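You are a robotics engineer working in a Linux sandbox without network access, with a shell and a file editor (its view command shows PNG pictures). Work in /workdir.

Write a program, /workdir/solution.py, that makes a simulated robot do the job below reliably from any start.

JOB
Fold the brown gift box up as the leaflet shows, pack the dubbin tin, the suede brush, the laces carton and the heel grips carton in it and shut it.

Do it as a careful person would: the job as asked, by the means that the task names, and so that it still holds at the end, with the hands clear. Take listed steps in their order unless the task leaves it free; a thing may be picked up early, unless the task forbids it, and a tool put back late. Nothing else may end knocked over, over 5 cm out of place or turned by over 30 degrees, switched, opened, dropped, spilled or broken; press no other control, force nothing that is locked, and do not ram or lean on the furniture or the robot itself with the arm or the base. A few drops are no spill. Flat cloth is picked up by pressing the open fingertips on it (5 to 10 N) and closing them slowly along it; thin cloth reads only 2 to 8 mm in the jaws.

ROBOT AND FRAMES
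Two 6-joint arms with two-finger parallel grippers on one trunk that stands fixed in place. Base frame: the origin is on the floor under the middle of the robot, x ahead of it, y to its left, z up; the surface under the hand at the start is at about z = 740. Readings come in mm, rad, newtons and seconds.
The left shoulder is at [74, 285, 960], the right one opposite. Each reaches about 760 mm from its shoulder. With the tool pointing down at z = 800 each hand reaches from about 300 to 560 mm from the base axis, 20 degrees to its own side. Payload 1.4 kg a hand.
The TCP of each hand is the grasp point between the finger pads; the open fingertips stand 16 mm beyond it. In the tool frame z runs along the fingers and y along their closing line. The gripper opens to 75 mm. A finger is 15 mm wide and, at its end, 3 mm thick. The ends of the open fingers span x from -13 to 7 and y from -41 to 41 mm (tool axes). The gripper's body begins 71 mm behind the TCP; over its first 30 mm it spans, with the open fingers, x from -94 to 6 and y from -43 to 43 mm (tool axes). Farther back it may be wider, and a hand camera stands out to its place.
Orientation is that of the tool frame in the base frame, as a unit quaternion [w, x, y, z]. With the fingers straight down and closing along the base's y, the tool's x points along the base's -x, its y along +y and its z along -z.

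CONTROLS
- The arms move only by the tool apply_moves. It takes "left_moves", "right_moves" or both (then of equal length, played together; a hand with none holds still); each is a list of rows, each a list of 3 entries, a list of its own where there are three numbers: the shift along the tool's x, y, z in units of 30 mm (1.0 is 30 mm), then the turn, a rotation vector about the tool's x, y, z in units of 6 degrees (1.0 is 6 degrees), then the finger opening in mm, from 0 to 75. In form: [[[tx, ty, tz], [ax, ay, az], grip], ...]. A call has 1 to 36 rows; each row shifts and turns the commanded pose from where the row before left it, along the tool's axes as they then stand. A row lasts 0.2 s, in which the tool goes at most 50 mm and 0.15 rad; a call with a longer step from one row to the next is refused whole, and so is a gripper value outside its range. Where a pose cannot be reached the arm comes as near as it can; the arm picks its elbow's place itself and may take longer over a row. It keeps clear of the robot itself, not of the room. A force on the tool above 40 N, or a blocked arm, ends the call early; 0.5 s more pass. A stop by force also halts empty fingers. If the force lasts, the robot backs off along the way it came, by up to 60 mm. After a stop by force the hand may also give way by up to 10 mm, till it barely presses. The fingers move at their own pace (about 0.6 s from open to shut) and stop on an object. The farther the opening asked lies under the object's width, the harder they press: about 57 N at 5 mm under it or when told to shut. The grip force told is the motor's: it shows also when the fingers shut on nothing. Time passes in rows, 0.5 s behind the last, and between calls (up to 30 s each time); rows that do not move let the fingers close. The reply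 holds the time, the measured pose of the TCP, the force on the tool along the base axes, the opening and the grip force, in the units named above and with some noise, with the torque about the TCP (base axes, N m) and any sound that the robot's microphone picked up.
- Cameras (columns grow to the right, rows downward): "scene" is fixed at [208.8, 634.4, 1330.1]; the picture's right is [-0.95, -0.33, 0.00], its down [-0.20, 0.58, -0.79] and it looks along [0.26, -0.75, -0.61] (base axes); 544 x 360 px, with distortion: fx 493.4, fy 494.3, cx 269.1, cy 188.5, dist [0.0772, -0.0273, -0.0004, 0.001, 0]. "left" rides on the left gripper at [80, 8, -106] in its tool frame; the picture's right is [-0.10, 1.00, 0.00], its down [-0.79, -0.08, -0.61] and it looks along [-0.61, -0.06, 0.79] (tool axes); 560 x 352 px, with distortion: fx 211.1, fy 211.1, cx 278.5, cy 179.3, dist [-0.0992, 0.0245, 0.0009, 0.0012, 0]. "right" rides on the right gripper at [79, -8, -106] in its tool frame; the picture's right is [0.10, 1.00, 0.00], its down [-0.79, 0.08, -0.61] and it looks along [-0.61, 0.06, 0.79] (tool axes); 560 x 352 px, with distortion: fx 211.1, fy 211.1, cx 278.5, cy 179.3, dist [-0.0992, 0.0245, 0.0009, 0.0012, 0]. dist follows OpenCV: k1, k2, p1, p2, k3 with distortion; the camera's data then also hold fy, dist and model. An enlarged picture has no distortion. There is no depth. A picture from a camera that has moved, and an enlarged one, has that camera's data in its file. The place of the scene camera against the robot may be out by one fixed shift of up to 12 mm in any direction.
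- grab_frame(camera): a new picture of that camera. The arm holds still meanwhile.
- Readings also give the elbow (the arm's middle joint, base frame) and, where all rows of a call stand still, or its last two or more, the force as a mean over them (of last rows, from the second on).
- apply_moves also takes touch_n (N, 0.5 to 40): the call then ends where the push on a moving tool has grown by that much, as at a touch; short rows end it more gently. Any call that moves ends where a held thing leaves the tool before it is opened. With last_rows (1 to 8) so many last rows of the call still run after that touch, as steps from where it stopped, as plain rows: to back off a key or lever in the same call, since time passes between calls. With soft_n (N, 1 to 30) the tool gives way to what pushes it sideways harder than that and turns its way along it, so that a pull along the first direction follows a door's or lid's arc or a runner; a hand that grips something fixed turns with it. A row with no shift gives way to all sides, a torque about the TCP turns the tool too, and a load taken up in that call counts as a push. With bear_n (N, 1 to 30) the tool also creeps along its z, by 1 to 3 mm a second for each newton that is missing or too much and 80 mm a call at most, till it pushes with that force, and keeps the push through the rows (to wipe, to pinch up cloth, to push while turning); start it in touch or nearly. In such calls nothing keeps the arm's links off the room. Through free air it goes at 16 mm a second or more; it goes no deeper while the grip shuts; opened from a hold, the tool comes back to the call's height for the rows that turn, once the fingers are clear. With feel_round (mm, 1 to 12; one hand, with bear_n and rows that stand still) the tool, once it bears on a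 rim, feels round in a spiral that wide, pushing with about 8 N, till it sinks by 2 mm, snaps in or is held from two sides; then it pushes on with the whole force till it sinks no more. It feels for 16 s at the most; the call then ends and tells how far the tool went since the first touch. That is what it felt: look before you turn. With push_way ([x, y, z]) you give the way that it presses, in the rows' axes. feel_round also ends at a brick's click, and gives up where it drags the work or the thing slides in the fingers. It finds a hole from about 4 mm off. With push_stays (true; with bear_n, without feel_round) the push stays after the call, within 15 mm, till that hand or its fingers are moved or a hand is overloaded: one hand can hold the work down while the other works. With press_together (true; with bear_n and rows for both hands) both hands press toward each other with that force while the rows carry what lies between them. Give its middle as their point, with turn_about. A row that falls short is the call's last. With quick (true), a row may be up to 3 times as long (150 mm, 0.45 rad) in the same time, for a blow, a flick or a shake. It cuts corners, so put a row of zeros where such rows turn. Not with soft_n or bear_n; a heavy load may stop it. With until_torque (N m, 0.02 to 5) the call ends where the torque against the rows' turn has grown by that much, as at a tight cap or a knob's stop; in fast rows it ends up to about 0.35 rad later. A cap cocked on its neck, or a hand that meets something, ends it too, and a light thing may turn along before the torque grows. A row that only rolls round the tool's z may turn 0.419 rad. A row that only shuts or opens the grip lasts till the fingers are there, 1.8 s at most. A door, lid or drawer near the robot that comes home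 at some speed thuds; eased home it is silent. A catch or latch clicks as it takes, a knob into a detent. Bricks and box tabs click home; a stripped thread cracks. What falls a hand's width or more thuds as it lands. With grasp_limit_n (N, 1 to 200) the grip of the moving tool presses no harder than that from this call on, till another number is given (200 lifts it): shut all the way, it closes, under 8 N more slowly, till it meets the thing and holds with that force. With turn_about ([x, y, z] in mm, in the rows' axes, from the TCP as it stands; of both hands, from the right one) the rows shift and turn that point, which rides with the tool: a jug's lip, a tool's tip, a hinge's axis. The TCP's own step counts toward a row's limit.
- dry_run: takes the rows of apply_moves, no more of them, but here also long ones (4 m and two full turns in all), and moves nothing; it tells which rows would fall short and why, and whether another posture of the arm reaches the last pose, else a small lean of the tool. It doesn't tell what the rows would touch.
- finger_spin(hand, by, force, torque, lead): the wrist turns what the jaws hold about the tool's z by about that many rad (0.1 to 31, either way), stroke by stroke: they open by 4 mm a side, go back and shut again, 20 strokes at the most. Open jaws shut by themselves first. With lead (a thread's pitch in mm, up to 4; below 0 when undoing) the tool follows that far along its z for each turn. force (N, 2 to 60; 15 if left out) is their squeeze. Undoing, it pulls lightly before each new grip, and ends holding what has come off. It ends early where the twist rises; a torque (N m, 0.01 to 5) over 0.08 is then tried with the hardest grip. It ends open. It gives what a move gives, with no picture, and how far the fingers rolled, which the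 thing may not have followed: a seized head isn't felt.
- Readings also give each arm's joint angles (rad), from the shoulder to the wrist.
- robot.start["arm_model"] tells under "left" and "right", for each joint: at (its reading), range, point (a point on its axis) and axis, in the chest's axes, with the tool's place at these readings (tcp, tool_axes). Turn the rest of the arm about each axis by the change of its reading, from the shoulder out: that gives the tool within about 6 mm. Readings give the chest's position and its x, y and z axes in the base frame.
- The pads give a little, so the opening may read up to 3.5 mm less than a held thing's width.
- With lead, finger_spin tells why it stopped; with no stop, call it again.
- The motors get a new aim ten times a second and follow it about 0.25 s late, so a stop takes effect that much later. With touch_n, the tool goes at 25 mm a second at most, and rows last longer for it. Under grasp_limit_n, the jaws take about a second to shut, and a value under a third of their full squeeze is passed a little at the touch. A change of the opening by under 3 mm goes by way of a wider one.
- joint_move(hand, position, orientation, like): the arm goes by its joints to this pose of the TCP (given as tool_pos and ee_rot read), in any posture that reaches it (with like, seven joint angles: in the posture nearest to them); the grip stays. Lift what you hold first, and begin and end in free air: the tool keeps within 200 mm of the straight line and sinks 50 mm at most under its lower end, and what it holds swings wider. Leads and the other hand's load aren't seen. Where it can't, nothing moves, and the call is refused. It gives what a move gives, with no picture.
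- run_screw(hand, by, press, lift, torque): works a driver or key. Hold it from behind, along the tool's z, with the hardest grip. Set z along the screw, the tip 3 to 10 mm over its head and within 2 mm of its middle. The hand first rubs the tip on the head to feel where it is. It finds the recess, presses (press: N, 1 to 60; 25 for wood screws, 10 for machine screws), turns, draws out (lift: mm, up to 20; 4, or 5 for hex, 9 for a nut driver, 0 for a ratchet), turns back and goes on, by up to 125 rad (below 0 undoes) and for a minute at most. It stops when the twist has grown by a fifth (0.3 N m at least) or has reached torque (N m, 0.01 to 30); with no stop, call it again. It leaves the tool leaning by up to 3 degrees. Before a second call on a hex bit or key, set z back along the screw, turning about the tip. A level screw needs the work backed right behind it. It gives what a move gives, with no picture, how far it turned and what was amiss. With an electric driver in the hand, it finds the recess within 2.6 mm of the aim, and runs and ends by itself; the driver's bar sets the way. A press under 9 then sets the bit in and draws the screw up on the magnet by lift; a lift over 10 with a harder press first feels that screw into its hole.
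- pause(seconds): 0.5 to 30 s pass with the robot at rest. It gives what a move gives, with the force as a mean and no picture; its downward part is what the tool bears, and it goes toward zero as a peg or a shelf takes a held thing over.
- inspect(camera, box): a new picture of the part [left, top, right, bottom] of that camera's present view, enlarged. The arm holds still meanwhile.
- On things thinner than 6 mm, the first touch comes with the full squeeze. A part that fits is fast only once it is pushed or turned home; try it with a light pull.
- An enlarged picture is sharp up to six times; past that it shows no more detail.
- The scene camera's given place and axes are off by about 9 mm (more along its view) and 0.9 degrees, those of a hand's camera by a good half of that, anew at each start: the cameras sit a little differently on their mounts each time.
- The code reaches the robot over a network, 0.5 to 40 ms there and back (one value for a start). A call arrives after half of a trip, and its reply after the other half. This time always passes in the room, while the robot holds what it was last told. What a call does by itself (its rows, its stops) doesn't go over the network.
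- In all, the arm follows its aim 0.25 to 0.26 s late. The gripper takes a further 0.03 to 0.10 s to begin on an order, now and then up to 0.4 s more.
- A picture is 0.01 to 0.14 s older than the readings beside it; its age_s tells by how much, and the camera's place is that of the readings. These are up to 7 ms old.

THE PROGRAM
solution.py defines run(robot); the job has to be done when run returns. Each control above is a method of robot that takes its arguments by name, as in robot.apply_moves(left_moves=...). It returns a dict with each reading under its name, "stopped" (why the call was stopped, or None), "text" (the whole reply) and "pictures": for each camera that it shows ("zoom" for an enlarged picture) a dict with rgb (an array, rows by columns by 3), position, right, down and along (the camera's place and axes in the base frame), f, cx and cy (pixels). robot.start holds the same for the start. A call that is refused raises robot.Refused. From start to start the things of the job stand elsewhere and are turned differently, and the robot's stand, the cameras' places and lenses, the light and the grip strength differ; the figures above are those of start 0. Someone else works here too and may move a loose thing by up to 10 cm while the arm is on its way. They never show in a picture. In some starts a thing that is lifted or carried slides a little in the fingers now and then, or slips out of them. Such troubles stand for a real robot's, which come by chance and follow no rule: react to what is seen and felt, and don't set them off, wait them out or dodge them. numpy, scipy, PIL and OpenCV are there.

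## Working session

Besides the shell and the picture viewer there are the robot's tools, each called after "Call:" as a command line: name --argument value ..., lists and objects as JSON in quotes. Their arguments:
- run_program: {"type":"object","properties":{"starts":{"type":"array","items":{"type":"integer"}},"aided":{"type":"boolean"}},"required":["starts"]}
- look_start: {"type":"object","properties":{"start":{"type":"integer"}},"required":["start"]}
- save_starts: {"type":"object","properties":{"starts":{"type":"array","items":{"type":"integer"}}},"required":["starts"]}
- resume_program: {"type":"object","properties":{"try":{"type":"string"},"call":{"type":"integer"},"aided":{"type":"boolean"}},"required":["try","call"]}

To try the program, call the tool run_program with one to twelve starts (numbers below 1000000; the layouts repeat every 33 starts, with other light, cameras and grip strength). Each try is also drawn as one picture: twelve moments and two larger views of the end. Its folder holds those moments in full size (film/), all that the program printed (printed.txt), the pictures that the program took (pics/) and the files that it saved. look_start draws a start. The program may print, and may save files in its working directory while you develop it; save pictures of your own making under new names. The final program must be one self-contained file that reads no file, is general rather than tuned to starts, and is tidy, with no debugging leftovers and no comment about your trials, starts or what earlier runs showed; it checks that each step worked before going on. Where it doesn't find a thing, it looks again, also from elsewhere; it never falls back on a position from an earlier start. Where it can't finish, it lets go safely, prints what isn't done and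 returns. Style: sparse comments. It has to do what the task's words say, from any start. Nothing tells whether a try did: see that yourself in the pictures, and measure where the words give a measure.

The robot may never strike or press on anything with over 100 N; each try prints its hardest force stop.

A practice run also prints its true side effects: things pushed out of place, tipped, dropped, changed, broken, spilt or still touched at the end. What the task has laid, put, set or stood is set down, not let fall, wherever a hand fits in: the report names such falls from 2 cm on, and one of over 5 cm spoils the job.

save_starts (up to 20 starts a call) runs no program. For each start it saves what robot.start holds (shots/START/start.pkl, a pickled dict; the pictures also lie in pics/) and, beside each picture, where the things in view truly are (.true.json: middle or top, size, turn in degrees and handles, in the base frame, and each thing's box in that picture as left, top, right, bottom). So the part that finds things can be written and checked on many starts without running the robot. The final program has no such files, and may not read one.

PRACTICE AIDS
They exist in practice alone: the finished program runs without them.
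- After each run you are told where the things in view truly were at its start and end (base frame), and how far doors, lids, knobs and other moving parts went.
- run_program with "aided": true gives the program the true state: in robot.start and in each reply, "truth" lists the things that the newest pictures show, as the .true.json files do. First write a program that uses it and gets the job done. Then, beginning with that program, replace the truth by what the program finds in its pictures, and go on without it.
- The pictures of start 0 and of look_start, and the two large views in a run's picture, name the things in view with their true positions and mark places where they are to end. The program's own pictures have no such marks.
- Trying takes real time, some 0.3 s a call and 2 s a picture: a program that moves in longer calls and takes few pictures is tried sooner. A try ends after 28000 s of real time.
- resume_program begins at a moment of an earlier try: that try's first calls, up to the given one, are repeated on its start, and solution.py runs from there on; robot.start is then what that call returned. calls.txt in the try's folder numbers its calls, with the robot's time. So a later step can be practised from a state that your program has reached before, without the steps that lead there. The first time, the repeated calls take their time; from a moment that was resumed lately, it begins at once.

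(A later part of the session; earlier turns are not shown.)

```bash
cd /workdir; cp -r src src_v8; for s in 165 173; do echo == $s; grep -E "CKPT|TROUBLE" runs/084_start$s/dev.txt | cut -c1-200 | head -40; done; wc -l src/*.py; cat final.sh
```

```text
== 165
CKPT find-things call 20
TROUBLE 107 Trouble('stopped (right hand): the force on the tool passed its limit at 40 N (the readings are from after the ['fold_sides2442', 'fold_side2436', 'fold_up2084']
CKPT fold-sides-up call 145
CKPT turn-box call 181
CKPT fold-left-front-ear-in call 199
CKPT fold-right-front-ear-in call 216
CKPT fold-right-back-ear-in call 233
CKPT fold-left-back-ear-in call 251
TROUBLE 480 Trouble('the tabs of the inner wall have not clicked') ['fold_front_wall2203']
TROUBLE 648 Trouble('the tabs of the inner wall have not clicked') ['fold_front_wall2203']
TROUBLE 819 Trouble('the tabs of the inner wall have not clicked') ['fold_front_wall2203']
TROUBLE 982 Trouble('the tabs of the inner wall have not clicked') ['fold_front_wall2203']
== 173
CKPT find-things call 12
CKPT fold-sides-up call 200
CKPT turn-box call 265
CKPT fold-left-front-ear-in call 283
CKPT fold-right-front-ear-in call 298
CKPT fold-right-back-ear-in call 316
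CKPT fold-left-back-ear-in call 332
TROUBLE 432 Trouble('the left hand cannot reach') ['fold_front_wall2198', 'fold_front2170', 'roll_front2153']
TROUBLE 440 Lost('the box does not look as it should') ['fold_front_wall2200', 'seat2179', 'look1767']
TROUBLE 463 Trouble('the box is not to be seen') ['recover2469', 'find_box1757']
TROUBLE 471 Lost('the box does not look as it should') ['fold_front_wall2200', 'seat2179', 'look1767']
TROUBLE 494 Trouble('the box is not to be seen') ['recover2469', 'find_box1757']
TROUBLE 502 Lost('the box does not look as it should') ['fold_front_wall2200', 'seat2179', 'look1767']
TROUBLE 525 Trouble('the box is not to be seen') ['recover2469', 'find_box1757']
TROUBLE 533 Lost('the box does not look as it should') ['fold_front_wall2200', 'seat2179', 'look1767']
   299 src/fit.py
   896 src/job.py
   116 src/kin.py
   123 src/model.py
   198 src/motion.py
   432 src/moves.py
   129 src/plan.py
   164 src/search.py
   149 src/world.py
  2506 total
# builds the self-contained solution.py
cd /workdir; (cat src/top.txt; for f in $(cat order.txt); do cat src/$f.py; done) | grep -v '#dev$' > solution.py; python3 -m py_compile solution.py; wc -l solution.py
```

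```bash
cd /workdir; cat src/job.py
```

```text
# ---------------------------------------------------------------- the job

# Places (x, y, z, turn) from which the hands' cameras see the bench.
LOOKOUTS = [{hand: pose(rot(EZ, turn) @ DOWN, place) for hand, (*place, turn) in zip(("left", "right"), pair)} for pair in (
    ((420, 215, 950, -90), (420, -230, 950, -90)), ((330, 150, 950, 0), (330, -280, 950, 0)),
    ((445, 170, 910, 0), (470, -280, 910, 0)), ((320, 50, 935, -20), (320, -170, 950, 20)))]
BENCH = (170, -530), (730, 300)
BENCH_WIDTH = 766  # from the wall to the board with the skateboard parts


class Moved(Trouble):
    """The box was found somewhere else."""


class Lost(Trouble):
    """The box is not to be seen from where the hand is."""


class Job:
    def __init__(self, robot):
        self.robot, self.rig = robot, Rig(robot)
        self.world = World(self.rig, (430, -90, 0))
        self.items, self.packed, self.walls, self.edges, self.used = {}, {}, [], [], []
        self.low, self.high = vec(310, -440), vec(630, 225)  # the part of the bench that is known to be free
        self.edge, self.work, self.placed = BENCH[0][0], None, False
        self.load, self.grasp = None, ("none",)

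    # ------------------------------------------------------------ getting about

    def blocks(self, without=None):
        (_, right), (far, left) = self.low, self.high
        around = [((0, right - 300, 0), (1500, right, 2000)), ((far, -900, 0), (1500, 900, TABLE + 40)),
                  ((far + 50, -900, 0), (1500, 900, TABLE + 200)), ((0, left, 0), (1500, 900, TABLE + 20)),
                  ((0, left + 30, 0), (1500, 900, TABLE + 68)), ((200, left + 190, 0), (1500, 900, TABLE + 200))]
        return ([(np.eye(4), np.array(corners, float)) for corners in around]
                + [(item.T, item.bounds) for item in self.items.values() if item is not without]
                + [(self.world.box @ item.T, item.bounds) for item in self.packed.values()])

    def room(self, box=None, folds=None, without=None):
        return Room(self.world.box if box is None else box, {**self.world.angles, **(folds or {})}, self.blocks(without))

    def route(self, hand, goal, first=None, item=None, grasp=None):
        """A free way to the goal, as low as may be if an item is carried; None if there is none."""
        arm, room, first = self.rig.arm[hand], self.room(without=item), first or Step(self.rig.arm[hand].goal.T, goal.grip)
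        other = hull_at(OTHER[hand], self.rig.arm[OTHER[hand]].goal)

        def clearance(step):
            P = hull(hand, joints_for(hand, step.T)[0], grasp.width if item else step.grip)
            below = room.distances(move_pts(step.T @ inv(grasp.T), item.sole())).min() - 4 if item else 99
            return min(room.clearance(P), apart(P, other) - 20, below, 400 * (arm.room(step.T) + 0.005) * (arm.room(step.T) < 0) or 99)

        need = min(14 if item else 25, clearance(first), clearance(goal)) - 1
        best = min(need, 4), None
        for vias in detours(hand, first, goal):
            corners = [first, *vias, goal]
            path = [s for a, b in zip(corners, corners[1:]) for s in by_joints(hand, a, b, 3 if item else 5)]
            clear = 99
            for step in path[::3] + path:
                clear = min(clear, clearance(step))
                if clear <= best[0] - 0.01:
                    break
            else:
                best = clear, path
            if best[1] and best[0] >= need:
                break
        return best[1]

    def travel(self, hand, goal):
        self.rig.realign(hand)
        path = self.route(hand, goal)
        if path is None:
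            aside = self.route(OTHER[hand], rest_step(OTHER[hand]))
            if aside:
                self.rig.play(**{OTHER[hand]: aside})
                path = self.route(hand, goal)
        if path is None:
            raise Trouble(f"no free way for the {hand} hand")
        self.rig.play(**{hand: path})
        self.rig.realign(hand)

    def rest(self, hand):
        if gap(self.rig.arm[hand].goal.T, rest_step(hand).T)[0] > 30:
            self.travel(hand, rest_step(hand))

    def do(self, hand, *steps, speed=8.0, turn=6.0, **options):
        """Plays steps that are given in the box frame."""
        return self.rig.play(**{hand: self.rig.line(hand, *(s.moved(self.world.box) for s in steps), speed=speed, turn=turn)}, **options)

    def lift_off(self, hand, up):
        """Takes the load off a pressed fingertip where it has got to, so that it does not drag the card."""
        arm = self.rig.arm[hand]
        off = (move_pts(arm.true(), arm.goal.at) - move_pts(arm.goal.T, arm.goal.at)) * (1, 1, 0)
        here = arm.goal.moved(pose(p=0.6 * off))
        self.rig.go(hand, here.slack(), here.slack(up), speed=12)

    def retreat(self, *hands):
        """Opens pinching fingers a little and lifts the hands off the work."""
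        rig = self.rig
        for hand in hands or HANDS:
            arm = rig.arm[hand]
            arm.resync(min(max(arm.width + 14 * (arm.width > 1), 0), 75))
            for lift in (0, TABLE + 115 - arm.true()[2, 3]):
                with suppress(Trouble):
                    path = rig.line(hand, *[Step(raised(hand, arm.true(), max(lift, 0)), arm.goal.grip)] * 3, speed=12)
                    rig.play(**{hand: path}, grasp_limit_n=200)
            rig.realign(hand)
        self.world.loosen(8, 4)

    # ------------------------------------------------------------ looking

    def lookout(self, places):
        for hand, T in places.items():
            self.travel(hand, Step(T, 75))
        return {hand: self.world.picture(hand) for hand in places}

    def lookout_over(self, place):
        """A lookout for one hand from which its camera sees that place from near by, clear of the fingers."""
        room, best, point = self.room(), (0, {}), vec(*place[:2], TABLE)
        inward = unit((vec(420, -80, TABLE) - point) + 1e-3 * EX)
        for hand, turn, lean, back in product(HANDS, range(-180, 180, 30), (0, 20, -20), (0, 50, 100, 150)):
            T = tool_at(rot(EZ, turn) @ DOWN @ rot(EY, -lean), point + back * inward + 100 * EZ, TIP * EZ)
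            x, y, z = move_pts(inv(T), point) - (80, 0, -106)
            if -0.55 * z < x < 0 and abs(y) < 0.65 * z:
                merit = Trial(self.rig.arm[hand], [Step(T, 75)], room, []).merit
                best = max(best, (merit * (1 - abs(lean) / 200 - abs(turn) / 900 - back / 400), {hand: T}), key=lambda b: b[0])
        for hand in best[1]:
            self.rest(OTHER[hand])
        return best[1]

    def find_box(self, centre, radius, turns):
        W = self.world
        for k in (None, 1, 3, 2):
            views = self.lookout(LOOKOUTS[k]) if k else {hand: W.picture(hand) for hand in HANDS}
            scene = View(self.robot.start["pictures"]["scene"])
            px = scene.pixels([(centre[0] + x, centre[1] + y, TABLE) for x, y in product((-330, 330), repeat=2)])
            box = np.r_[np.maximum(px.min(0), 0), np.minimum(px.max(0), scene.size)].astype(int).tolist()
            scene = View(self.robot.inspect(camera="scene", box=box)["pictures"]["zoom"])
            places = []
            for view, camera in [(scene, scene.T), *((v, W.camera(h)) for h, v in views.items())]:
                for _, *place in search_box(view, camera, W.angles, centre, radius, turns)[:3]:
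                    if all(math.dist(place[:2], p[:2]) > 20 or abs(wrap(place[2] - p[2])) > 8 for p in places):
                        places.append(place)
            if W.search(views, places, 22):
                return
        raise Trouble("the box is not to be seen")

    def look(self, hand, *folds):
        """Brings the belief up to date from this hand's picture, and measures these folds afresh."""
        W = self.world
        view, before = W.picture(hand), W.box
        found = W.take(hand, view)
        if not found:
            places = search_box(view, W.camera(hand), W.angles, W.place, 125, W.place[2] + np.arange(-36, 37, 3))
            if not W.search({hand: view}, [W.place] + [p[1:] for p in places[:3]], 12):
                raise Lost("the box does not look as it should")
        for name in folds:
            W.measure(hand, view, name)
        if not found and max(np.divide(gap(before, W.box), (15, 5))) > 1:
            raise Moved("the box has moved")

    def is_free(self, name, place):
        """Whether nothing else is known to lie there."""
        return all(math.dist(place[:2], item.T[:2, 3]) > 42 for n, item in self.items.items() if n != name)

    def find_items(self, names, low, high):
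        """Looks over that part of the bench from one place after another, then closely at likely spots, till all are found."""
        W, seen, visited = self.world, {name: [] for name in names}, []
        for places in LOOKOUTS + [None] * 5:
            if places is None and seen:
                hints = [(v, *p[:2]) for name, views in seen.items() for found in views for v, p in found
                         if self.is_free(name, p) and all(math.dist(p[:2], other) > 60 for other in visited)]
                visited.append(max(hints, default=(0, *(np.add(low, high) / 2)))[1:])
                places = self.lookout_over(visited[-1])
            if not places:
                continue
            for hand, view in self.lookout(places).items():
                W.take(hand, view)
                self.edges += search_edge(view, W.camera(hand)) * (self.work is None)
                if hand == "right" and len(self.walls) < 2:
                    self.walls += search_wall(view, W.camera(hand))
                    print("   wall", self.walls)  #dev
                for name in seen:
                    seen[name].append(search_item(view, W.camera(hand), Item(name), low, high))
            for name, views in list(seen.items()):
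                def support(place):
                    return sum(max((v - 0.12 for v, p in found if math.dist(p[:2], place[:2]) < 25 and v > 0.12), default=0) for found in views)
                best = max(((support(p), v, *p) for found in views for v, p in found if self.is_free(name, p)), default=(0,))
                print("   seen", name, np.round(best, 2).tolist())  #dev
                if best[0] > 0.16:
                    self.items.setdefault(name, Item(name)).T = lying(best[2:])
                    del seen[name]
            if not seen and len(self.walls) > 1:
                return
        if seen:
            raise Trouble(f"the {next(iter(seen))} is not to be seen")

    def find(self, name, hand):
        """Looks for the item from close above where it was, else from afar; tells whether it was seen from close."""
        W, item = self.world, self.items[name]
        view, centre = W.picture(hand), item.T[:2, 3]

        def expected(place):
            turn = wrap(2 * (place[2] - heading(item.T[:3, 0]))) / 2 * (not item.round)
            return 1 + 0.8 * math.exp(-(math.dist(place[:2], centre) / 25) ** 2 - (turn / 15) ** 2)

        for reach in (40, 130):
            found = [(value * expected(place), *place, rise) for rise in (-8, 0, 8)
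                     for value, place in search_item(view, pose(p=rise * EZ) @ W.camera(hand), item, centre - reach, centre + reach)
                     if self.is_free(name, place)]
            value, *place, rise = max(found, default=(0, 0, 0, 0, 0))
            print("   find", name, round(value, 2), np.array(place), rise, place[:2] - centre)  #dev
            if value > 0.2:
                item.T = lying(place)
                return True
        self.find_items([name], np.maximum(centre - 200, BENCH[0]), np.minimum(centre + 200, BENCH[1]))
        return False

    def survey(self):
        W = self.world
        self.find_box(vec(430, -90), 260, np.arange(-180, 180, 4))
        self.find_items(ITEMS, *BENCH)
        if self.walls:
            self.low[1], self.high[1] = max(self.walls) + 10, min(self.walls) + BENCH_WIDTH
        card = move_pts(W.box, np.c_[MARKS[:, :2], 0 * MARKS[:, 0]])
        things = np.concatenate([move_pts(item.T, item.sole()) for item in self.items.values()])
        self.low = np.minimum(self.low, things.min(0)[:2] - (0, 32))
        self.high = np.max([self.high, things.max(0)[:2] + (15, 26), card.max(0)[:2] + 5], 0)
        scene = View(self.robot.start["pictures"]["scene"])
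        self.edge = min(max(self.edges + search_edge(scene, scene.T), default=305), self.low[0] - 8, 305)
        print("edge", self.edges, self.edge)  #dev
        self.work = vec(np.clip(max(self.high[0] - 260, self.edge + 140), 405, 440), np.clip(self.low[1] + 452, -60, 10), -98)

    # ------------------------------------------------------------ moving the box

    def shift_box(self, place):
        """Takes the box by an upright side and slides it to that place, with new holds as needed."""
        W, rig = self.world, self.rig
        self.clear_way(place)
        for _ in range(8):
            path = box_path(W.place, place)
            if np.linalg.norm(W.place[:2] - place[:2]) < 12 and abs(wrap(W.place[2] - place[2])) < 4:
                return
            boxes = [lying(p) for p in path]
            rooms = [self.room(b) for b in boxes]
            best = 0, None
            for s, hand in product((1, -1), HANDS):
                for way in self.varied(across(Handle, (0, -30, 30), s)) if W.angles["side", s] > 60 else ():
                    merits = [Trial(rig.arm[hand], [way.at(z, 40).moved(W.box) for z in (20, 70)], rooms[0], way.touching).merit]
                    while merits[-1] > 0 and len(merits) <= len(boxes):
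                        k = len(merits) - 1
                        merits.append(Trial(rig.arm[hand], [way.at(z, 40).moved(boxes[k]) for z in (20, 70)], rooms[k], way.touching).merit)
                    good = [m for m in merits if m > 0]
                    if len(good) > 2 and 6 * len(good) + min(good) - way.cost > best[0]:
                        best = 6 * len(good) + min(good) - way.cost, (hand, way, path[len(good) - 2])
            if best[1] is None:
                break
            hand, way, end = best[1]
            self.used.append(way.key)
            print("shift", hand, way.frame[:3, 3], way.flip, way.lean, end)  #dev
            self.rest(OTHER[hand])
            self.travel(hand, way.at(70, 40).moved(W.box))
            self.look(hand)
            self.do(hand, way.at(20, 40), speed=15)
            rig.settle(hand, 3)
            rig.grip(hand, 0, 25)
            rig.play(**{hand: [way.at(20, 0).moved(lying(p)) for p in box_path(W.place, end, 3)]})
            rig.settle(hand, 3)
            W.moved_to(inv(way.at(20, 0).T), rig.arm[hand].true())
            rig.grip(hand, 40, 200)
            self.do(hand, way.at(70, 40), speed=15)
            self.look(hand)
        raise Trouble("the box does not get to its place")

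    def draw_out(self, item):
        """Slides an item that lies too near the trunk, or where no hand can take it, to a better place."""
        rig = self.rig
< truncated lines 279-586 >
...105)
            if W.angles["front"] < 80:
                self.fold_front()
            if W.angles["front"] >= 80:
                self.seat(along)
            if W.angles["front"] >= 80 and self.rig.clicks >= 2:
                return W.believe(*W.supposing({name: (90, 2) for name in FRONT}))
        raise Trouble("the tabs of the inner wall have not clicked")

    def fold_back(self):
        W = self.world
        hand, way, hold = self.take_places("back")
        for _ in range(4):
            way = Back(W.angles, way.flip, way.lean, way.along)
            self.do(hand, way.above(12), speed=10)
            self.rig.settle(hand, 1.5)
            W.outcomes = lid_at((0, 0), (16, 0), (4, 14), (10, 20), *[(46, 2), (38, 16)] * (not way.flat))
            self.do(hand, *way.sweep(), speed=7)
            self.mark(hand, "swept")  #dev
            self.rig.wait(4 if way.flat else 15)
            self.do(hand, *way.back(), speed=15)
            W.loosen(2, 1)
            self.look(hand)
            if W.angles["back"] > 30:
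                return self.let_go(hand, hold)
        raise Trouble("the back wall does not come up")

    # ------------------------------------------------------------ packing

    def has_hold(self, hand, item):
        return min(abs(self.rig.arm[hand].width + 1.5 - item.size[1:])) < 4

    def pick(self, name, spots, spare):
        """Lifts the item in a way that suits one of the spots, and takes it over there."""
        rig, looked, unseen = self.rig, False, 0
        for _ in range(9):
            item = self.items[name]
            best = choose_grasp(rig.arm, item, spots(), self.room(without=item), spare, self.used)
            if best is None:
                raise Trouble(f"no way to take the {name}")
            _, hand, grasp, A, B = best
            print("pick", name, round(best[0], 1), hand, grasp.lean, grasp.slant, A[:2, 3], round(heading(A[:3, 0])), B[:2, 3], round(heading(B[:3, 0])))  #dev
            arm, above, self.grasp = rig.arm[hand], grasp.taking(66, 45).moved(A), (name, hand, grasp.lean)
            self.rest(OTHER[hand])
            if not looked or max(np.divide(gap(arm.goal.T, above.T), (22, 20))) > 1:
                self.travel(hand, above)
                if not (looked and unseen):
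                    looked, unseen = True, not self.find(name, hand)
                    continue
            lifted = grasp.taking(66, -75).moved(A)
            route = self.route(hand, grasp.at(66, -75).moved(B), lifted, item, grasp)
            if route is None:
                raise Trouble(f"no free way for the {name}")
            print("   carry", len(route), round(max(s.T[2, 3] for s in route) - TABLE))  #dev
            rig.go(hand, grasp.taking(30, 22 + 12 * unseen).moved(A), speed=12)
            rig.settle(hand, 1.5)
            rig.go(hand, grasp.taking(0, 22 + 12 * unseen).moved(A), speed=8)
            rig.settle(hand, 2, 2)
            rig.go(hand, grasp.taking(-3, 22, 3).moved(A))
            rig.grip(hand, 0, 40)
            self.mark(hand, "gripped")  #dev
            if self.has_hold(hand, item):
                grasp.T[0, 3] += np.clip((inv(A) @ arm.true())[0, 3] - grasp.T[0, 3], -8, 8)
                self.load, rig.lost_at = (hand, grasp, item), None
                rig.go(hand, lifted, speed=12)
                rig.play(**{hand: route})
                if self.has_hold(hand, item):
                    return hand, grasp, B
                self.note_drop()
            rig.grip(hand, min(grasp.width + 20, 75), 200)
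            self.retreat(hand)
            self.find(name, hand)
            looked = False
        raise Trouble(f"the {name} cannot be picked up")

    def note_drop(self):
        (hand, grasp, item), self.load = self.load, None
        fall = (self.rig.lost_at or {hand: self.rig.arm[hand].true()})[hand] @ inv(grasp.T)
        item.T = lying((*fall[:2, 3], heading(fall[:3, 0])))
        print("   DROPPED", fall[:3, 3])  #dev

    def put(self, T, spare):
        """Sets the held item down and lets go; if it does not get down, lifts it again and tells so."""
        hand, grasp, item = self.load
        rig, arm = self.rig, self.rig.arm[hand]
        for up in (45, 9):
            rig.go(hand, grasp.at(up, -75).moved(T), speed=8)
            rig.settle(hand, 1.3, 2)
        rig.go(hand, grasp.at(-3, -75).moved(T), grasp.at(-3, -75, 3).moved(T), speed=4)
        self.mark(hand, "down")  #dev
        down = arm.true()[2, 3] - arm.goal.T[2, 3] < 12
        if down:
            self.load, item.T = None, T
        rig.play(**{hand: [grasp.at(0, spare if down else -75).moved(T)] * 3}, grasp_limit_n=40)
        rig.go(hand, grasp.at(66, spare if down else -75).moved(T), speed=10)
        return down

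    def put_back(self):
        """Takes the held item back to where it lay."""
        hand, grasp, item = self.load
        if not self.has_hold(hand, item):
            return self.note_drop()
        arm, above = self.rig.arm[hand], grasp.at(66, -75).moved(min(item.alike(item.T), key=lambda T: gap(T @ grasp.T, self.rig.arm[hand].true())[1]))
        arm.resync(0)
        self.rig.go(hand, Step(raised(hand, arm.true(), max(above.T[2, 3] - arm.true()[2, 3], 0)), 0), speed=12)
        route = self.route(hand, above, None, item, grasp)
        if route is None:
            raise Trouble(f"no free way for the {item.name}")
        self.rig.play(**{hand: route})
        if not self.put(above.T @ inv(grasp.at(66, -75).T), 18):
            raise Trouble(f"the {item.name} does not get down")

    def lies_inside(self, item):
        return (abs(move_pts(inv(self.world.box) @ item.T, item.sole())[:, :2]) < (72, 104)).all()

    def stow(self, name):
        W, spot, item = self.world, lying(ITEMS[name][1], CARD), self.items[name]
        self.draw_out(item)
        if choose_grasp(self.rig.arm, item, [(0, W.box @ spot)], self.room(without=item), 6) is None:
            card = Room(W.box, W.angles, [])
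            self.set_aside(item, lambda T: card.distances(move_pts(T, item.sole())).min() > 45)
        hand, grasp, B = self.pick(name, lambda: [(0, W.box @ spot)], 6)
        spot, corners = inv(W.box) @ B, move_pts(inv(grasp.T), list(product(*(item.bounds + [[-4], [4]]).T)))
        for _ in range(3):
            if not W.take(hand, W.picture(hand, corners)):
                self.look(OTHER[hand])
            if self.put(W.box @ spot, 7):
                self.inside(hand, item)  #dev
                return
        raise Trouble(f"the {name} does not go in")

    def pack(self, name):
        if not self.lies_inside(self.items[name]):
            self.stow(name)
        item = self.packed[name] = self.items.pop(name)
        item.T = inv(self.world.box) @ item.T

    # ------------------------------------------------------------ shutting

    def both(self, **paths):
        """Moves the two hands together through as many steps each, given in the box frame."""
        self.rig.play(**{hand: [a.toward(b, t).moved(self.world.box) for a, b in zip(steps, steps[1:]) for t in (1 / 3, 2 / 3, 1)]
                         for hand, steps in paths.items()})

    def opened(self):
        return 180 - self.world.angles["back"] - self.world.angles["lid"]

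    def lower_lid(self, push, tuck):
        """The left hand stops the box while the right one pushes the lid over, and then goes above the flap."""
        W, rig = self.world, self.rig
        self.rest("right")
        self.travel("left", tuck.foot(66, 24).moved(W.box))
        self.look("left")
        self.do("left", tuck.foot(8, 13), speed=10)
        rig.settle("left", 1.5)
        self.do("left", tuck.foot(2, 10), tuck.foot(1, 2), tuck.foot(-2, 1), tuck.foot(0, 0, 16), speed=4)
        steps, down = push.sweep(W.angles["back"], W.angles["lid"]), 5.3 if W.angles["lid"] < 30 else 3
        self.travel("right", steps[0].moved(W.box))
        W.take("right", W.picture("right"))
        self.do("right", steps[1])
        rig.settle("right", 2)
        W.outcomes = SPRUNG + lid_at((48, 5, W.angles["flap"]))
        self.do("right", *steps[2:], *[push.claw(32, down, 1.5)] * 2, speed=6)
        self.mark("right", "claw")  #dev
        self.do("left", *tuck.rise()[:2], speed=6)
        self.do("left", *tuck.rise()[2:], speed=12)
        W.loosen(4, 1.5)
        for _ in range(3):
            W.outcomes = [{"back": (90, 2), "lid": (lid, 4)} for lid in (50, 59, 68)]
            self.look("left", "flap")
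            if 21 < self.opened() < 42:
                return down
            down += 2 * np.sign(self.opened() - 32)
            self.do("right", *[push.claw(32, down, 1.5)] * 8)
        raise Trouble("the lid does not come over")

    def tuck_flap(self, push, tuck, down):
        """The left hand bends the flap in and brings the lid down with it; the right one backs the box, then takes over."""
        tuck.rest = self.world.angles["flap"]
        land, bend = tuck.land(self.opened()), tuck.bend()
        self.world.outcomes = SPRUNG
        self.do("left", land[0], speed=10)
        self.rig.settle("left", 1)
        self.do("left", land[1], speed=4)
        self.both(left=land[1:], right=[push.claw(32, share * down, 1.5) for share in (1, 0.6, 0)])
        self.mark("left", "landed")  #dev
        bend, backing = land[-1:] + bend, [push.claw(32, 0, 1.5)] + [push.claw(32, 0, s.force[0] + 1, 87) for s in bend]
        self.both(left=bend[:4] + bend[3:4], right=backing[:4] + backing[3:4])
        self.mark("left", "bent")  #dev
        self.both(left=bend[3:], right=backing[3:])
        self.mark("left", "lowered")  #dev
        self.both(left=bend[-1:] * 2 + tuck.leave(),
                  right=[backing[-1], push.claw(11, 6, -backing[-1].force[0], 87), push.claw(11, 8, 1, 87), push.press(12), push.press(15)])
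        self.mark("left", "off")  #dev
        self.rig.wait(20)
        self.lift_off("right", 60)

    def is_shut(self):
        """Looks at the lid from several places, with both hands off it: its print lines up only at its true height."""
        W, views = self.world, []
        if not W.outcomes:
            return self.opened() < 7
        W.loosen(6, 2)
        for name, angle in (("back", 80), ("lid", 60)):
            W.expect(name, angle, 10)
        self.rest("right")
        for v, z in ((25, 85), (-65, 85), (-35, 165)):
            places = [W.box @ pose(rot(EZ, 90) @ DOWN, (-130, v - nearer, z)) for nearer in (0, 10, 20, 30, 45)]
            self.travel("left", Step(max(places, key=lambda T: min(self.rig.arm["left"].room(T), 0.1)), 0))
            view = W.picture("left"), inv(W.box) @ W.camera("left")
            for other in views:
                low, level, high = (print_match((other, view), z) for z in (20, 44, 68))
                print("   print", round(low, 2), round(level, 2), round(high, 2), tsum(W.reply))  #dev
                if level > max(0.45, low, high):
                    W.believe(*W.supposing(SHUT))
                    W.outcomes = []
                    return True
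            views.append(view)
        return False

    def shut(self):
        W = self.world
        if self.is_shut():
            return
        room = self.room(folds={"back": 90, "lid": 90, "flap": 90})
        push, tuck = (choose_one({hand: self.rig.arm[hand]}, W.box, across(kind, (0,)), room)
                      for hand, kind in (("right", Shut), ("left", Tuck)))
        if push is None or tuck is None:
            raise Trouble("no way to reach the lid")
        print("shut", [(round(w[0], 1), w[2].flip, w[2].lean) for w in (push, tuck)])  #dev
        self.tuck_flap(push[2], tuck[2], self.lower_lid(push[2], tuck[2]))
        if not self.is_shut():
            raise Trouble("the lid has sprung open")

    # ------------------------------------------------------------ the whole job

    def fold_side(self, s):
        name = "side", s
        if choose_one(self.rig.arm, self.world.box, lever_moves(name), self.room()) is None and self.world.angles["side", -s] > 60:
            self.shift_box(self.work)
        self.fold_up(name, 80, 156)

    def fold_sides(self):
        merit = {s: (choose_one(self.rig.arm, self.world.box, lever_moves(("side", s)), self.room()) or [-99])[0] for s in (1, -1)}
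        for s in sorted(merit, key=lambda s: -merit[s] - 200 * (self.world.angles["side", s] > 8)):
            if self.world.angles["side", s] < 80:
                self.fold_side(s)

    def place_box(self):
        self.shift_box(self.work)
        self.placed = True

    def steps(self):
        sides = {1: "left", -1: "right"}
        return [("find the things", self.survey),
                ("fold the sides up", self.fold_sides),
                ("turn the box", self.place_box),
                *((f"fold the {sides[s]} {ear} in", lambda name=(ear, s): self.fold_ear(name))
                  for ear, s in (("front ear", 1), ("front ear", -1), ("back ear", -1), ("back ear", 1))),
                ("roll the front wall over", self.fold_front_wall),
                *((f"fold the {sides[s]} wing up", lambda s=s: self.fold_up(("wing", s), 85, 160)) for s in sides),
                ("fold the flap up", lambda: self.fold_up("flap", 48, 105)),
                ("fold the back wall up", self.fold_back),
                *((f"pack the {name}", lambda name=name: self.pack(name)) for name in ITEMS),
                ("shut the lid", self.shut)]

    def recover(self, trouble):
        W = self.world
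        self.used.append(self.grasp)
        if self.load:
            self.put_back()
        self.retreat()
        if isinstance(trouble, Lost):
            self.find_box(W.place[:2], 160, W.place[2] + np.arange(-60, 61, 4))
        if self.placed and W.angles["back"] < 30 and max(np.divide(gap(W.box, lying(self.work)), (30, 10))) > 1:
            try:
                self.place_box()
            except Trouble:
                self.retreat()

    def attempt(self, step):
        trouble = None
        for _ in range(8):
            try:
                if trouble:
                    self.recover(trouble)
                step()
                return True
            except (Trouble, self.robot.Refused) as error:
                trouble = error
                print("TROUBLE", self.robot.n, repr(trouble)[:110], [f.name + str(f.lineno) for f in traceback.extract_tb(trouble.__traceback__)][1:4])  #dev
                self.mark("left", "trouble", "scene")  #dev
        return False

    def finish(self):
        """Sets down what is held and takes the hands clear."""
        with suppress(Trouble, self.robot.Refused):
            if self.load:
                self.put_back()
            self.retreat()
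            for hand in HANDS:
                self.rest(hand)


def run(robot):
    job = Job(robot)
    steps = job.steps()
    while steps and job.attempt(steps[0][1]):
        steps.pop(0)
    job.finish()
    print("Not done: " + "; ".join(name for name, _ in steps) if steps else "The box is folded, packed and shut.")
```

```bash
cd /workdir; sed -n 278,590p src/job.py
```

```text
        rig = self.rig
        for _ in range(2):
            room = self.room(without=item)
            if has_plain_grasp(rig.arm, item, item.T, room) or item.T[0, 3] > 270 and choose_grasp(rig.arm, item, [(0, item.T)], room, 16):
                return

            def spare(shift):
                return room.distances(move_pts(item.T, item.sole() + CARD * EZ) + shift).min()

            shifts = [d for r in (55, 80, 110) for d in (r * rot(EZ, a)[:, 0] for a in sorted(range(-150, 181, 30), key=abs))
                      if item.T[0, 3] + d[0] > self.edge + 70 and min(spare(t * d) for t in (0.3, 0.6, 1)) > min(spare(0) - 1, 14)]
            shifts = islice((d for d in shifts if all(has_plain_grasp(rig.arm, item, pose(p=t * d) @ item.T, room) for t in (0.75, 1))), 3)
            ways = [Drag(item, *way) for way in product(shifts, range(0, 360, 45), (15, 30, 42, 52), range(0, 360, 90))]
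            best = choose_one(rig.arm, np.eye(4), self.varied(ways), room)
            if best is None:
                return
            _, hand, way = best
            self.used.append(way.key)
            print("drag", item.name, round(best[0], 1), hand, way.key, round(way.cost * 15), item.T[:2, 3], way.shift)  #dev
            self.rest(OTHER[hand])
            self.travel(hand, way.at(0, 55, grip=60))
            before = item.T
            if not self.find(item.name, hand) or gap(before, item.T)[0] > 25:
                continue
            rig.go(hand, way.at(0, 30), way.at(0, 10), speed=8)
            rig.settle(hand, 1.5)
            rig.go(hand, way.at(0, 0), way.at(0, 0, 8), way.at(0, 0, 8), way.at(0.1, 0, 8), way.at(1, 0, 8), way.at(1, 0, 8), speed=5)
            self.mark(hand, "drawn")  #dev
            self.lift_off(hand, 55)
            item.T = pose(p=way.shift) @ item.T
            rig.go(hand, way.at(0, 55, grip=60))
            self.find(item.name, hand)

    def set_aside(self, item, suits):
        """Puts the item down at a free place near by that suits."""
        self.draw_out(item)
        others, spots = Room(self.world.box, self.world.angles, self.blocks(item)), []
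        for p in product(np.arange(self.low[0] + 45, 600, 20), np.arange(self.low[1], self.high[1], 10), (0,) if item.round else (0, 90)):
            T, cost = lying(p), math.dist(p[:2], item.T[:2, 3]) / 25 + abs(p[0] - 420) / 25
            if cost < 20 and others.distances(move_pts(T, item.sole() + CARD * EZ)).min() > 17:
                spots.append((cost, T))
        spots = list(islice(((cost, T) for cost, T in sorted(spots, key=lambda s: s[0]) if suits(T)), 36))[::3]
        hand, _, T = self.pick(item.name, lambda: spots, 16)
        if not self.put(T, 18):
            raise Trouble(f"the {item.name} does not get down")
        self.find(item.name, hand)

    def clear_way(self, place):
        """Sets aside the items that lie where the card has to pass."""
        W = self.world
        for _ in range(6):
            rooms = [Room(lying(p), W.angles, []) for p in box_path(W.place, place, 6)]

            def spare(item, T):
                sole = move_pts(T, item.sole() + CARD * EZ)
                return min(min(room.distances(sole).min() for room in rooms) - 18, rooms[-1].distances(sole).min() - 36)

            item = min(self.items.values(), key=lambda item: spare(item, item.T), default=None)
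            if item is None or spare(item, item.T) > -6:
                return
            self.set_aside(item, lambda T: spare(item, T) > 0)
        raise Trouble("the items stay in the way of the box")

    # ------------------------------------------------------------ folding

    def varied(self, ways):
        """A way that has been tried before counts for less."""
        for way in ways:
            way.cost += 3.5 * self.used.count(way.key)
        return ways

    def within_reach(self, name, choice):
        """What choice makes of the box's pose; where that is None, the box is slid to a better place first."""
        best = choice(self.world.box)
        for shift in ((0, 0), (20, 0), (0, -22), (0, 22), (20, -22), (20, 22), (-15, 0)) if best is None and self.placed else ():
            place = self.work + (*shift, 0)
            if math.dist(place[:2], self.world.place[:2]) > 12 and choice(lying(place)):
                self.work = place
                self.place_box()
                best = choice(self.world.box)
                break
        if best is None:
            raise Trouble(f"no way to reach the {name}")
        return best

    def one_way(self, name, ways):
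        def choice(box):
            """A fingertip that bears on the card beyond the bench's edge would tip it off."""
            safe = [way for way in ways if not self.placed or move_pts(box @ way.frame, -20 * EY)[0] > self.edge + 18]
            return choose_one(self.rig.arm, box, safe, self.room(box))

        self.varied(ways)
        best = self.within_reach(name, choice)
        self.used.append(best[2].key)
        print("way", name, round(best[0], 1), best[1], best[2].flip, best[2].lean, best[2].frame[:3, 3])  #dev
        self.rest(OTHER[best[1]])
        return best[1:]

    def take_places(self, name):
        W = self.world
        ways, held = fold_moves(name, W.angles)
        self.varied(ways)
        merit, hand, way, hold = self.within_reach(name, lambda box: choose(
            self.rig.arm, box, ways, held, self.room(box), self.room(box, {"back": 92, "lid": 14}) if name == "back" else None))
        self.used.append(way.key)
        print("way", name, hand, round(merit, 1), {k: v for k, v in way.__dict__.items() if k in ("flip", "lean", "first", "last")}, move_pts(hold.T, hold.at), hold.T[:3, 2])  #dev
        self.travel(hand, way.above(45).moved(W.box))
        self.look(hand)
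        self.travel(OTHER[hand], hold.slack(45).moved(W.box))
        self.do(OTHER[hand], hold.slack(2), hold, speed=12)
        return hand, way, hold

    def let_go(self, hand, hold):
        self.do(OTHER[hand], hold.slack(), hold.slack(60), speed=15)
        self.world.loosen(3, 1.5)

    def lever(self, hand, way, rest, slant, goal):
        """One hold on a panel that stands at rest degrees. Tells where it may stand now, and how the fingertips slid."""
        rig, arm, flat = self.rig, self.rig.arm[hand], rest < 8
        first, press, up = slant * np.clip((16 - rest) / 10, 0, 1), 11 if flat else 24, way.edge(rest)[1] / 2
        self.do(hand, way.stand(first, 75, up=17 + up), speed=12)
        if flat:
            self.look(hand)
        self.do(hand, way.stand(first, 75, up=8 + up), speed=5)
        rig.settle(hand, 1.0)
        self.do(hand, way.stand(first, 75), way.stand(first, 75, press=press), speed=4)
        before, meets = arm.true()[:3, 3], way.opening(first, rest)
        self.do(hand, *[way.stand(first, 75 if flat else meets, meets - (26 if flat else 31), press)] * 5, grasp_limit_n=10)
        span, outward = arm.width, (arm.true()[:3, 3] - before) @ (self.world.box @ way.frame)[:3, 1]
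        print("   rest", round(rest), "foot", round(way.foot), "slant", round(slant, 1), "span", round(span - meets, 1), "outward", round(outward, 1), rig.last[hand + "_grip_force"])  #dev
        if span < meets - (way.foot - 5 if flat else 28):
            self.do(hand, *[way.stand(first, 75, press=press / 2)] * 3, grasp_limit_n=200)
            return rest if rest > 30 else 4, outward
        way.foot += min(span + 2.5 - meets, 0) if flat else 0
        self.world.expect(way.name, rest, 12)
        after = self.crease(hand, way, span, first) if way.name == "rim" else self.carry(hand, way, span, first, rest, goal)
        tilts = np.linspace(way.tilt if after > 4 else 4, 4, 6)
        self.do(hand, *[way.stand(t, w, press=22) for t, w in zip(tilts, np.linspace(min(arm.width + 8, 75), 75, 6))], grasp_limit_n=200)
        return after, outward

    def crease(self, hand, way, span, first):
        """Tilts with the edge of the inner wall. The jaws close little by little, lest the standing fingertip slide onto the rim."""
        tilts = [*np.arange(first + 2, way.tilt, 3.5), *[way.tilt] * 5]
        steps = [way.stand(t, span - 3 - 0.2 * t, span - 7.5 - 3.3 * np.clip(k // 2 - 1, 0, 3), 26) for k, t in enumerate(tilts)]
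        self.do(hand, way.stand(first, span, span - 3.5, 24), *steps[:4], grasp_limit_n=20)
        print("   bite", self.rig.arm[hand].width, self.rig.last[hand + "_grip_force"])  #dev
        if self.rig.last[hand + "_grip_force"] < 1.5:
            return 4
        self.do(hand, *steps[4:], grasp_limit_n=20)
        self.mark(hand, "tipped")  #dev
        self.rig.wait(6)
        return 11 if self.rig.last[hand + "_grip_force"] > 1.5 else 5.5

    def carry(self, hand, way, span, first, rest, goal):
        """Tilts with the panel's edge on the pad; tells where the panel may stand afterwards."""
        rig, arm, low = self.rig, self.rig.arm[hand], rest < 16
        shut, most = way.opening(way.tilt, goal if way.foot > 35 else min(goal, 105)), way.carried(rest, first, way.tilt)
        tilts, least = [*np.arange(first + 2, way.tilt, 3.5), *[way.tilt] * 5], shut
        shut -= 0.9 * (way.foot - 24) * (way.foot <= 35 and goal > 110)  # the standing fingertip may slide toward the crease
        steps = [way.stand(t, max(way.opening(t, min(way.carried(rest, first, t), goal)) - 3, least), shut, 26) for t in tilts]
        if low:
            self.do(hand, way.stand(first, span, span - 6, 24), *steps[:4], grasp_limit_n=20)
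            if arm.width < shut + 3:
                return 4
        self.do(hand, *steps[4 * low:], grasp_limit_n=14 if low else way.squeeze)
        print("   most", most, "w", round(arm.width, 1), "shut", round(shut, 1))  #dev
        self.mark(hand, "tipped")  #dev
        if way.foot > 35 and arm.width < way.opening(way.tilt, min(goal, 108)) + 2:
            self.do(hand, *[way.stand(way.tilt, shut, press=26)] * 4, grasp_limit_n=15)
            goal > 110 and self.mark(hand, "curled")  #dev
            rig.wait(28 if goal > 110 else 4)
            return 0.59 * (goal - 10)
        if low and arm.width < shut + 2 and rig.last[hand + "_grip_force"] < 1.5:
            return 6
        rig.wait(4)
        return 0.57 * (min(most, goal) - 9)

    def strokes(self, name, least, goal):
        """Levers a panel up in one way, hold by hold; tells whether it stays at the least angle before progress ends."""
        W, slant, stalled = self.world, -2.0, 0
        hand, way = self.one_way(name, lever_moves(name))
        way.hardest = max(28 - sum(key[0] == name for key in self.used), 24)
        self.travel(hand, way.set_for(W.angles[name]).stand(slant, 75, up=55).moved(W.box))
        self.look(hand, name)
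        while (rest := W.angles[name]) < least and stalled < 3:
            after, outward = self.lever(hand, way.set_for(rest), rest, slant, goal)
            self.lift_off(hand, 55)
            self.rig.realign(hand)
            W.loosen(3, 1.5)
            W.expect(name, after, min(1 + after / 5, 10))
            self.look(hand, name)
            slant = np.clip(slant + np.clip(0.3 * (outward - 0.5), -1.7, 1.7) * (rest < 8), -6, 2)
            stalled += 1 if W.angles[name] < rest + 5 else 0.3
        return rest >= least

    def fold_up(self, name, least, goal):
        if not any(self.strokes(name, least, goal) for _ in range(3)):
            raise Trouble(f"the {name} does not come up")

    def fold_ear(self, name):
        """A back ear that sticks out jams the back wall."""
        W = self.world
        least = 62 if name[0] == "front ear" else min(82.5 - sum(key[0] == name for key in self.used), 80.5)
        if W.angles[name] > least:
            return
        hand, way, hold = self.take_places(name)
        self.do(hand, way.above(25), speed=15)
        self.look(hand, name)
        if abs(W.angles[name] - way.rest) > 20:
            raise Trouble(f"the {name} stands elsewhere")
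        self.do(hand, way.above(0), speed=8)
        self.rig.settle(hand, 2)
        self.do(hand, *[way.closing(k / 5) for k in range(1, 6)], grasp_limit_n=200)
        self.do(hand, *way.sweep(), way.sweep()[-1], turn=8, grasp_limit_n=25)
        self.mark(hand, "end")  #dev
        self.rig.wait(10)
        self.do(hand, *[way.at(deg, 0) for deg in np.linspace(way.last, 82, 7)], *[way.at(80, 28)] * 3, way.at(80, 28, 45), turn=8)
        self.let_go(hand, hold)
        W.expect(name, 0.59 * way.last, 5)
        self.look(hand, name)
        if W.angles[name] < least:
            raise Trouble(f"the {name} has sprung back")

    def press_rim(self, hand, way, creased):
        """Bends the rim over the ears; tells whether they have given way. Where they jam, they do less so the next time."""
        arm, steps = self.rig.arm[hand], way.again(creased)
        self.do(hand, steps[0], speed=12)
        self.rig.settle(hand, 1.5)
        self.do(hand, *steps[1:-2], speed=5)
        self.mark(hand, "upright")  #dev
        self.do(hand, *steps[-2:], speed=3, turn=4)
        for grip in (29, 33, 38):
            self.do(hand, *[way.press(grip)] * 8, speed=3)
            self.mark(hand, "pressed")  #dev
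            if arm.true()[2, 3] < arm.goal.T[2, 3] - 17:
                return True
        return False

    def roll_front(self, hand, way):
        """Draws the inner wall down against the ears and eases the squeeze while its tabs sink into the slots."""
        arm, self.rig.clicks, self.world.outcomes = self.rig.arm[hand], 0, CREASED
        for k in range(4):
            if self.press_rim(hand, way, k > 0 or way.bend > 42):
                break
            self.rig.wait(12)
            self.do(hand, *way.off(), speed=8)
        else:
            self.world.outcomes = UNCREASED + BENT
            return self.do(hand, way.above(25))
        if move_pts(inv(self.world.box) @ arm.true(), arm.goal.at)[0] < -53:  # down the wrong side of the inner wall
            self.world.outcomes = UNCREASED + BENT
            return self.lift_off(hand, 55)
        self.do(hand, *way.tuck(), way.tuck()[-1], speed=4)
        self.mark(hand, "tuck")  #dev
        self.rig.wait(20)
        self.do(hand, way.step((-12, 8), 0, 27, 0, (-3, 0)), *[way.astride(10, 0)] * 8, grasp_limit_n=25)
        self.do(hand, *[way.astride(10, 0)] * 5, grasp_limit_n=200)
        self.mark(hand, "squeezed")  #dev
        if not 5 < arm.width < 13:
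            self.world.outcomes = UNCREASED + BENT
        else:
            light = arm.width - 1.5
            self.do(hand, *[way.astride(10, light)] * 3, *[way.astride(3, light, 22)] * 4, way.astride(3, light, 8), speed=3, grasp_limit_n=12)
            self.mark(hand, "dragged")  #dev
        ajar, wide = arm.width + 3.5, max(30, arm.width + 15)
        self.do(hand, *[way.astride(4, ajar)] * 4, *[way.astride(14, wide)] * 3, way.astride(90, wide), grasp_limit_n=200)

    def fold_front(self):
        W = self.world
        hand, way, hold = self.take_places("front")
        self.do(hand, way.above(15), speed=15)
        self.look(hand)
        W.outcomes = UNCREASED
        if not way.raised:
            self.do(hand, way.above(6), speed=5)
            self.rig.settle(hand)
            self.do(hand, *way.sweep(), speed=6)
            self.mark(hand, "swept")  #dev
            self.rig.wait(5)
            self.do(hand, *way.back(), speed=12)
            W.take(hand, W.picture(hand))
        if W.outcomes or W.angles["front"] > 20:
            self.roll_front(hand, way)
        self.let_go(hand, hold)
        self.look(hand)

    def seat(self, along):
        """Presses the rim down, so that the tabs click home."""
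        W = self.world
        hand, way = self.one_way("rim", across(Seat, (along,)))
        self.travel(hand, way.at(90).moved(W.box))
        self.look(hand)
        self.do(hand, way.at(56), way.at(52), speed=12)
        self.rig.settle(hand)
        W.outcomes = CREASED
        self.do(hand, *[way.at(45, 10)] * 3, *[way.at(45, 24)] * 10, speed=3)
        self.mark(hand, "seated")  #dev
        self.lift_off(hand, 45)
        W.loosen(2, 1)
        self.look(hand)

    def fold_front_wall(self):
        W = self.world
        for along in (0, 0, 0, 50, -50, 0):
            if W.outcomes:
                self.look("left")
            if W.angles["front"] < 20:
                W.expect("rim", min(W.angles["rim"], 5) if W.angles["rim"] < 16 else W.angles["rim"], 1.5)
                self.fold_up("rim", 8, 105)
            if W.angles["front"] < 80:
                self.fold_front()
            if W.angles["front"] >= 80:
                self.seat(along)
```

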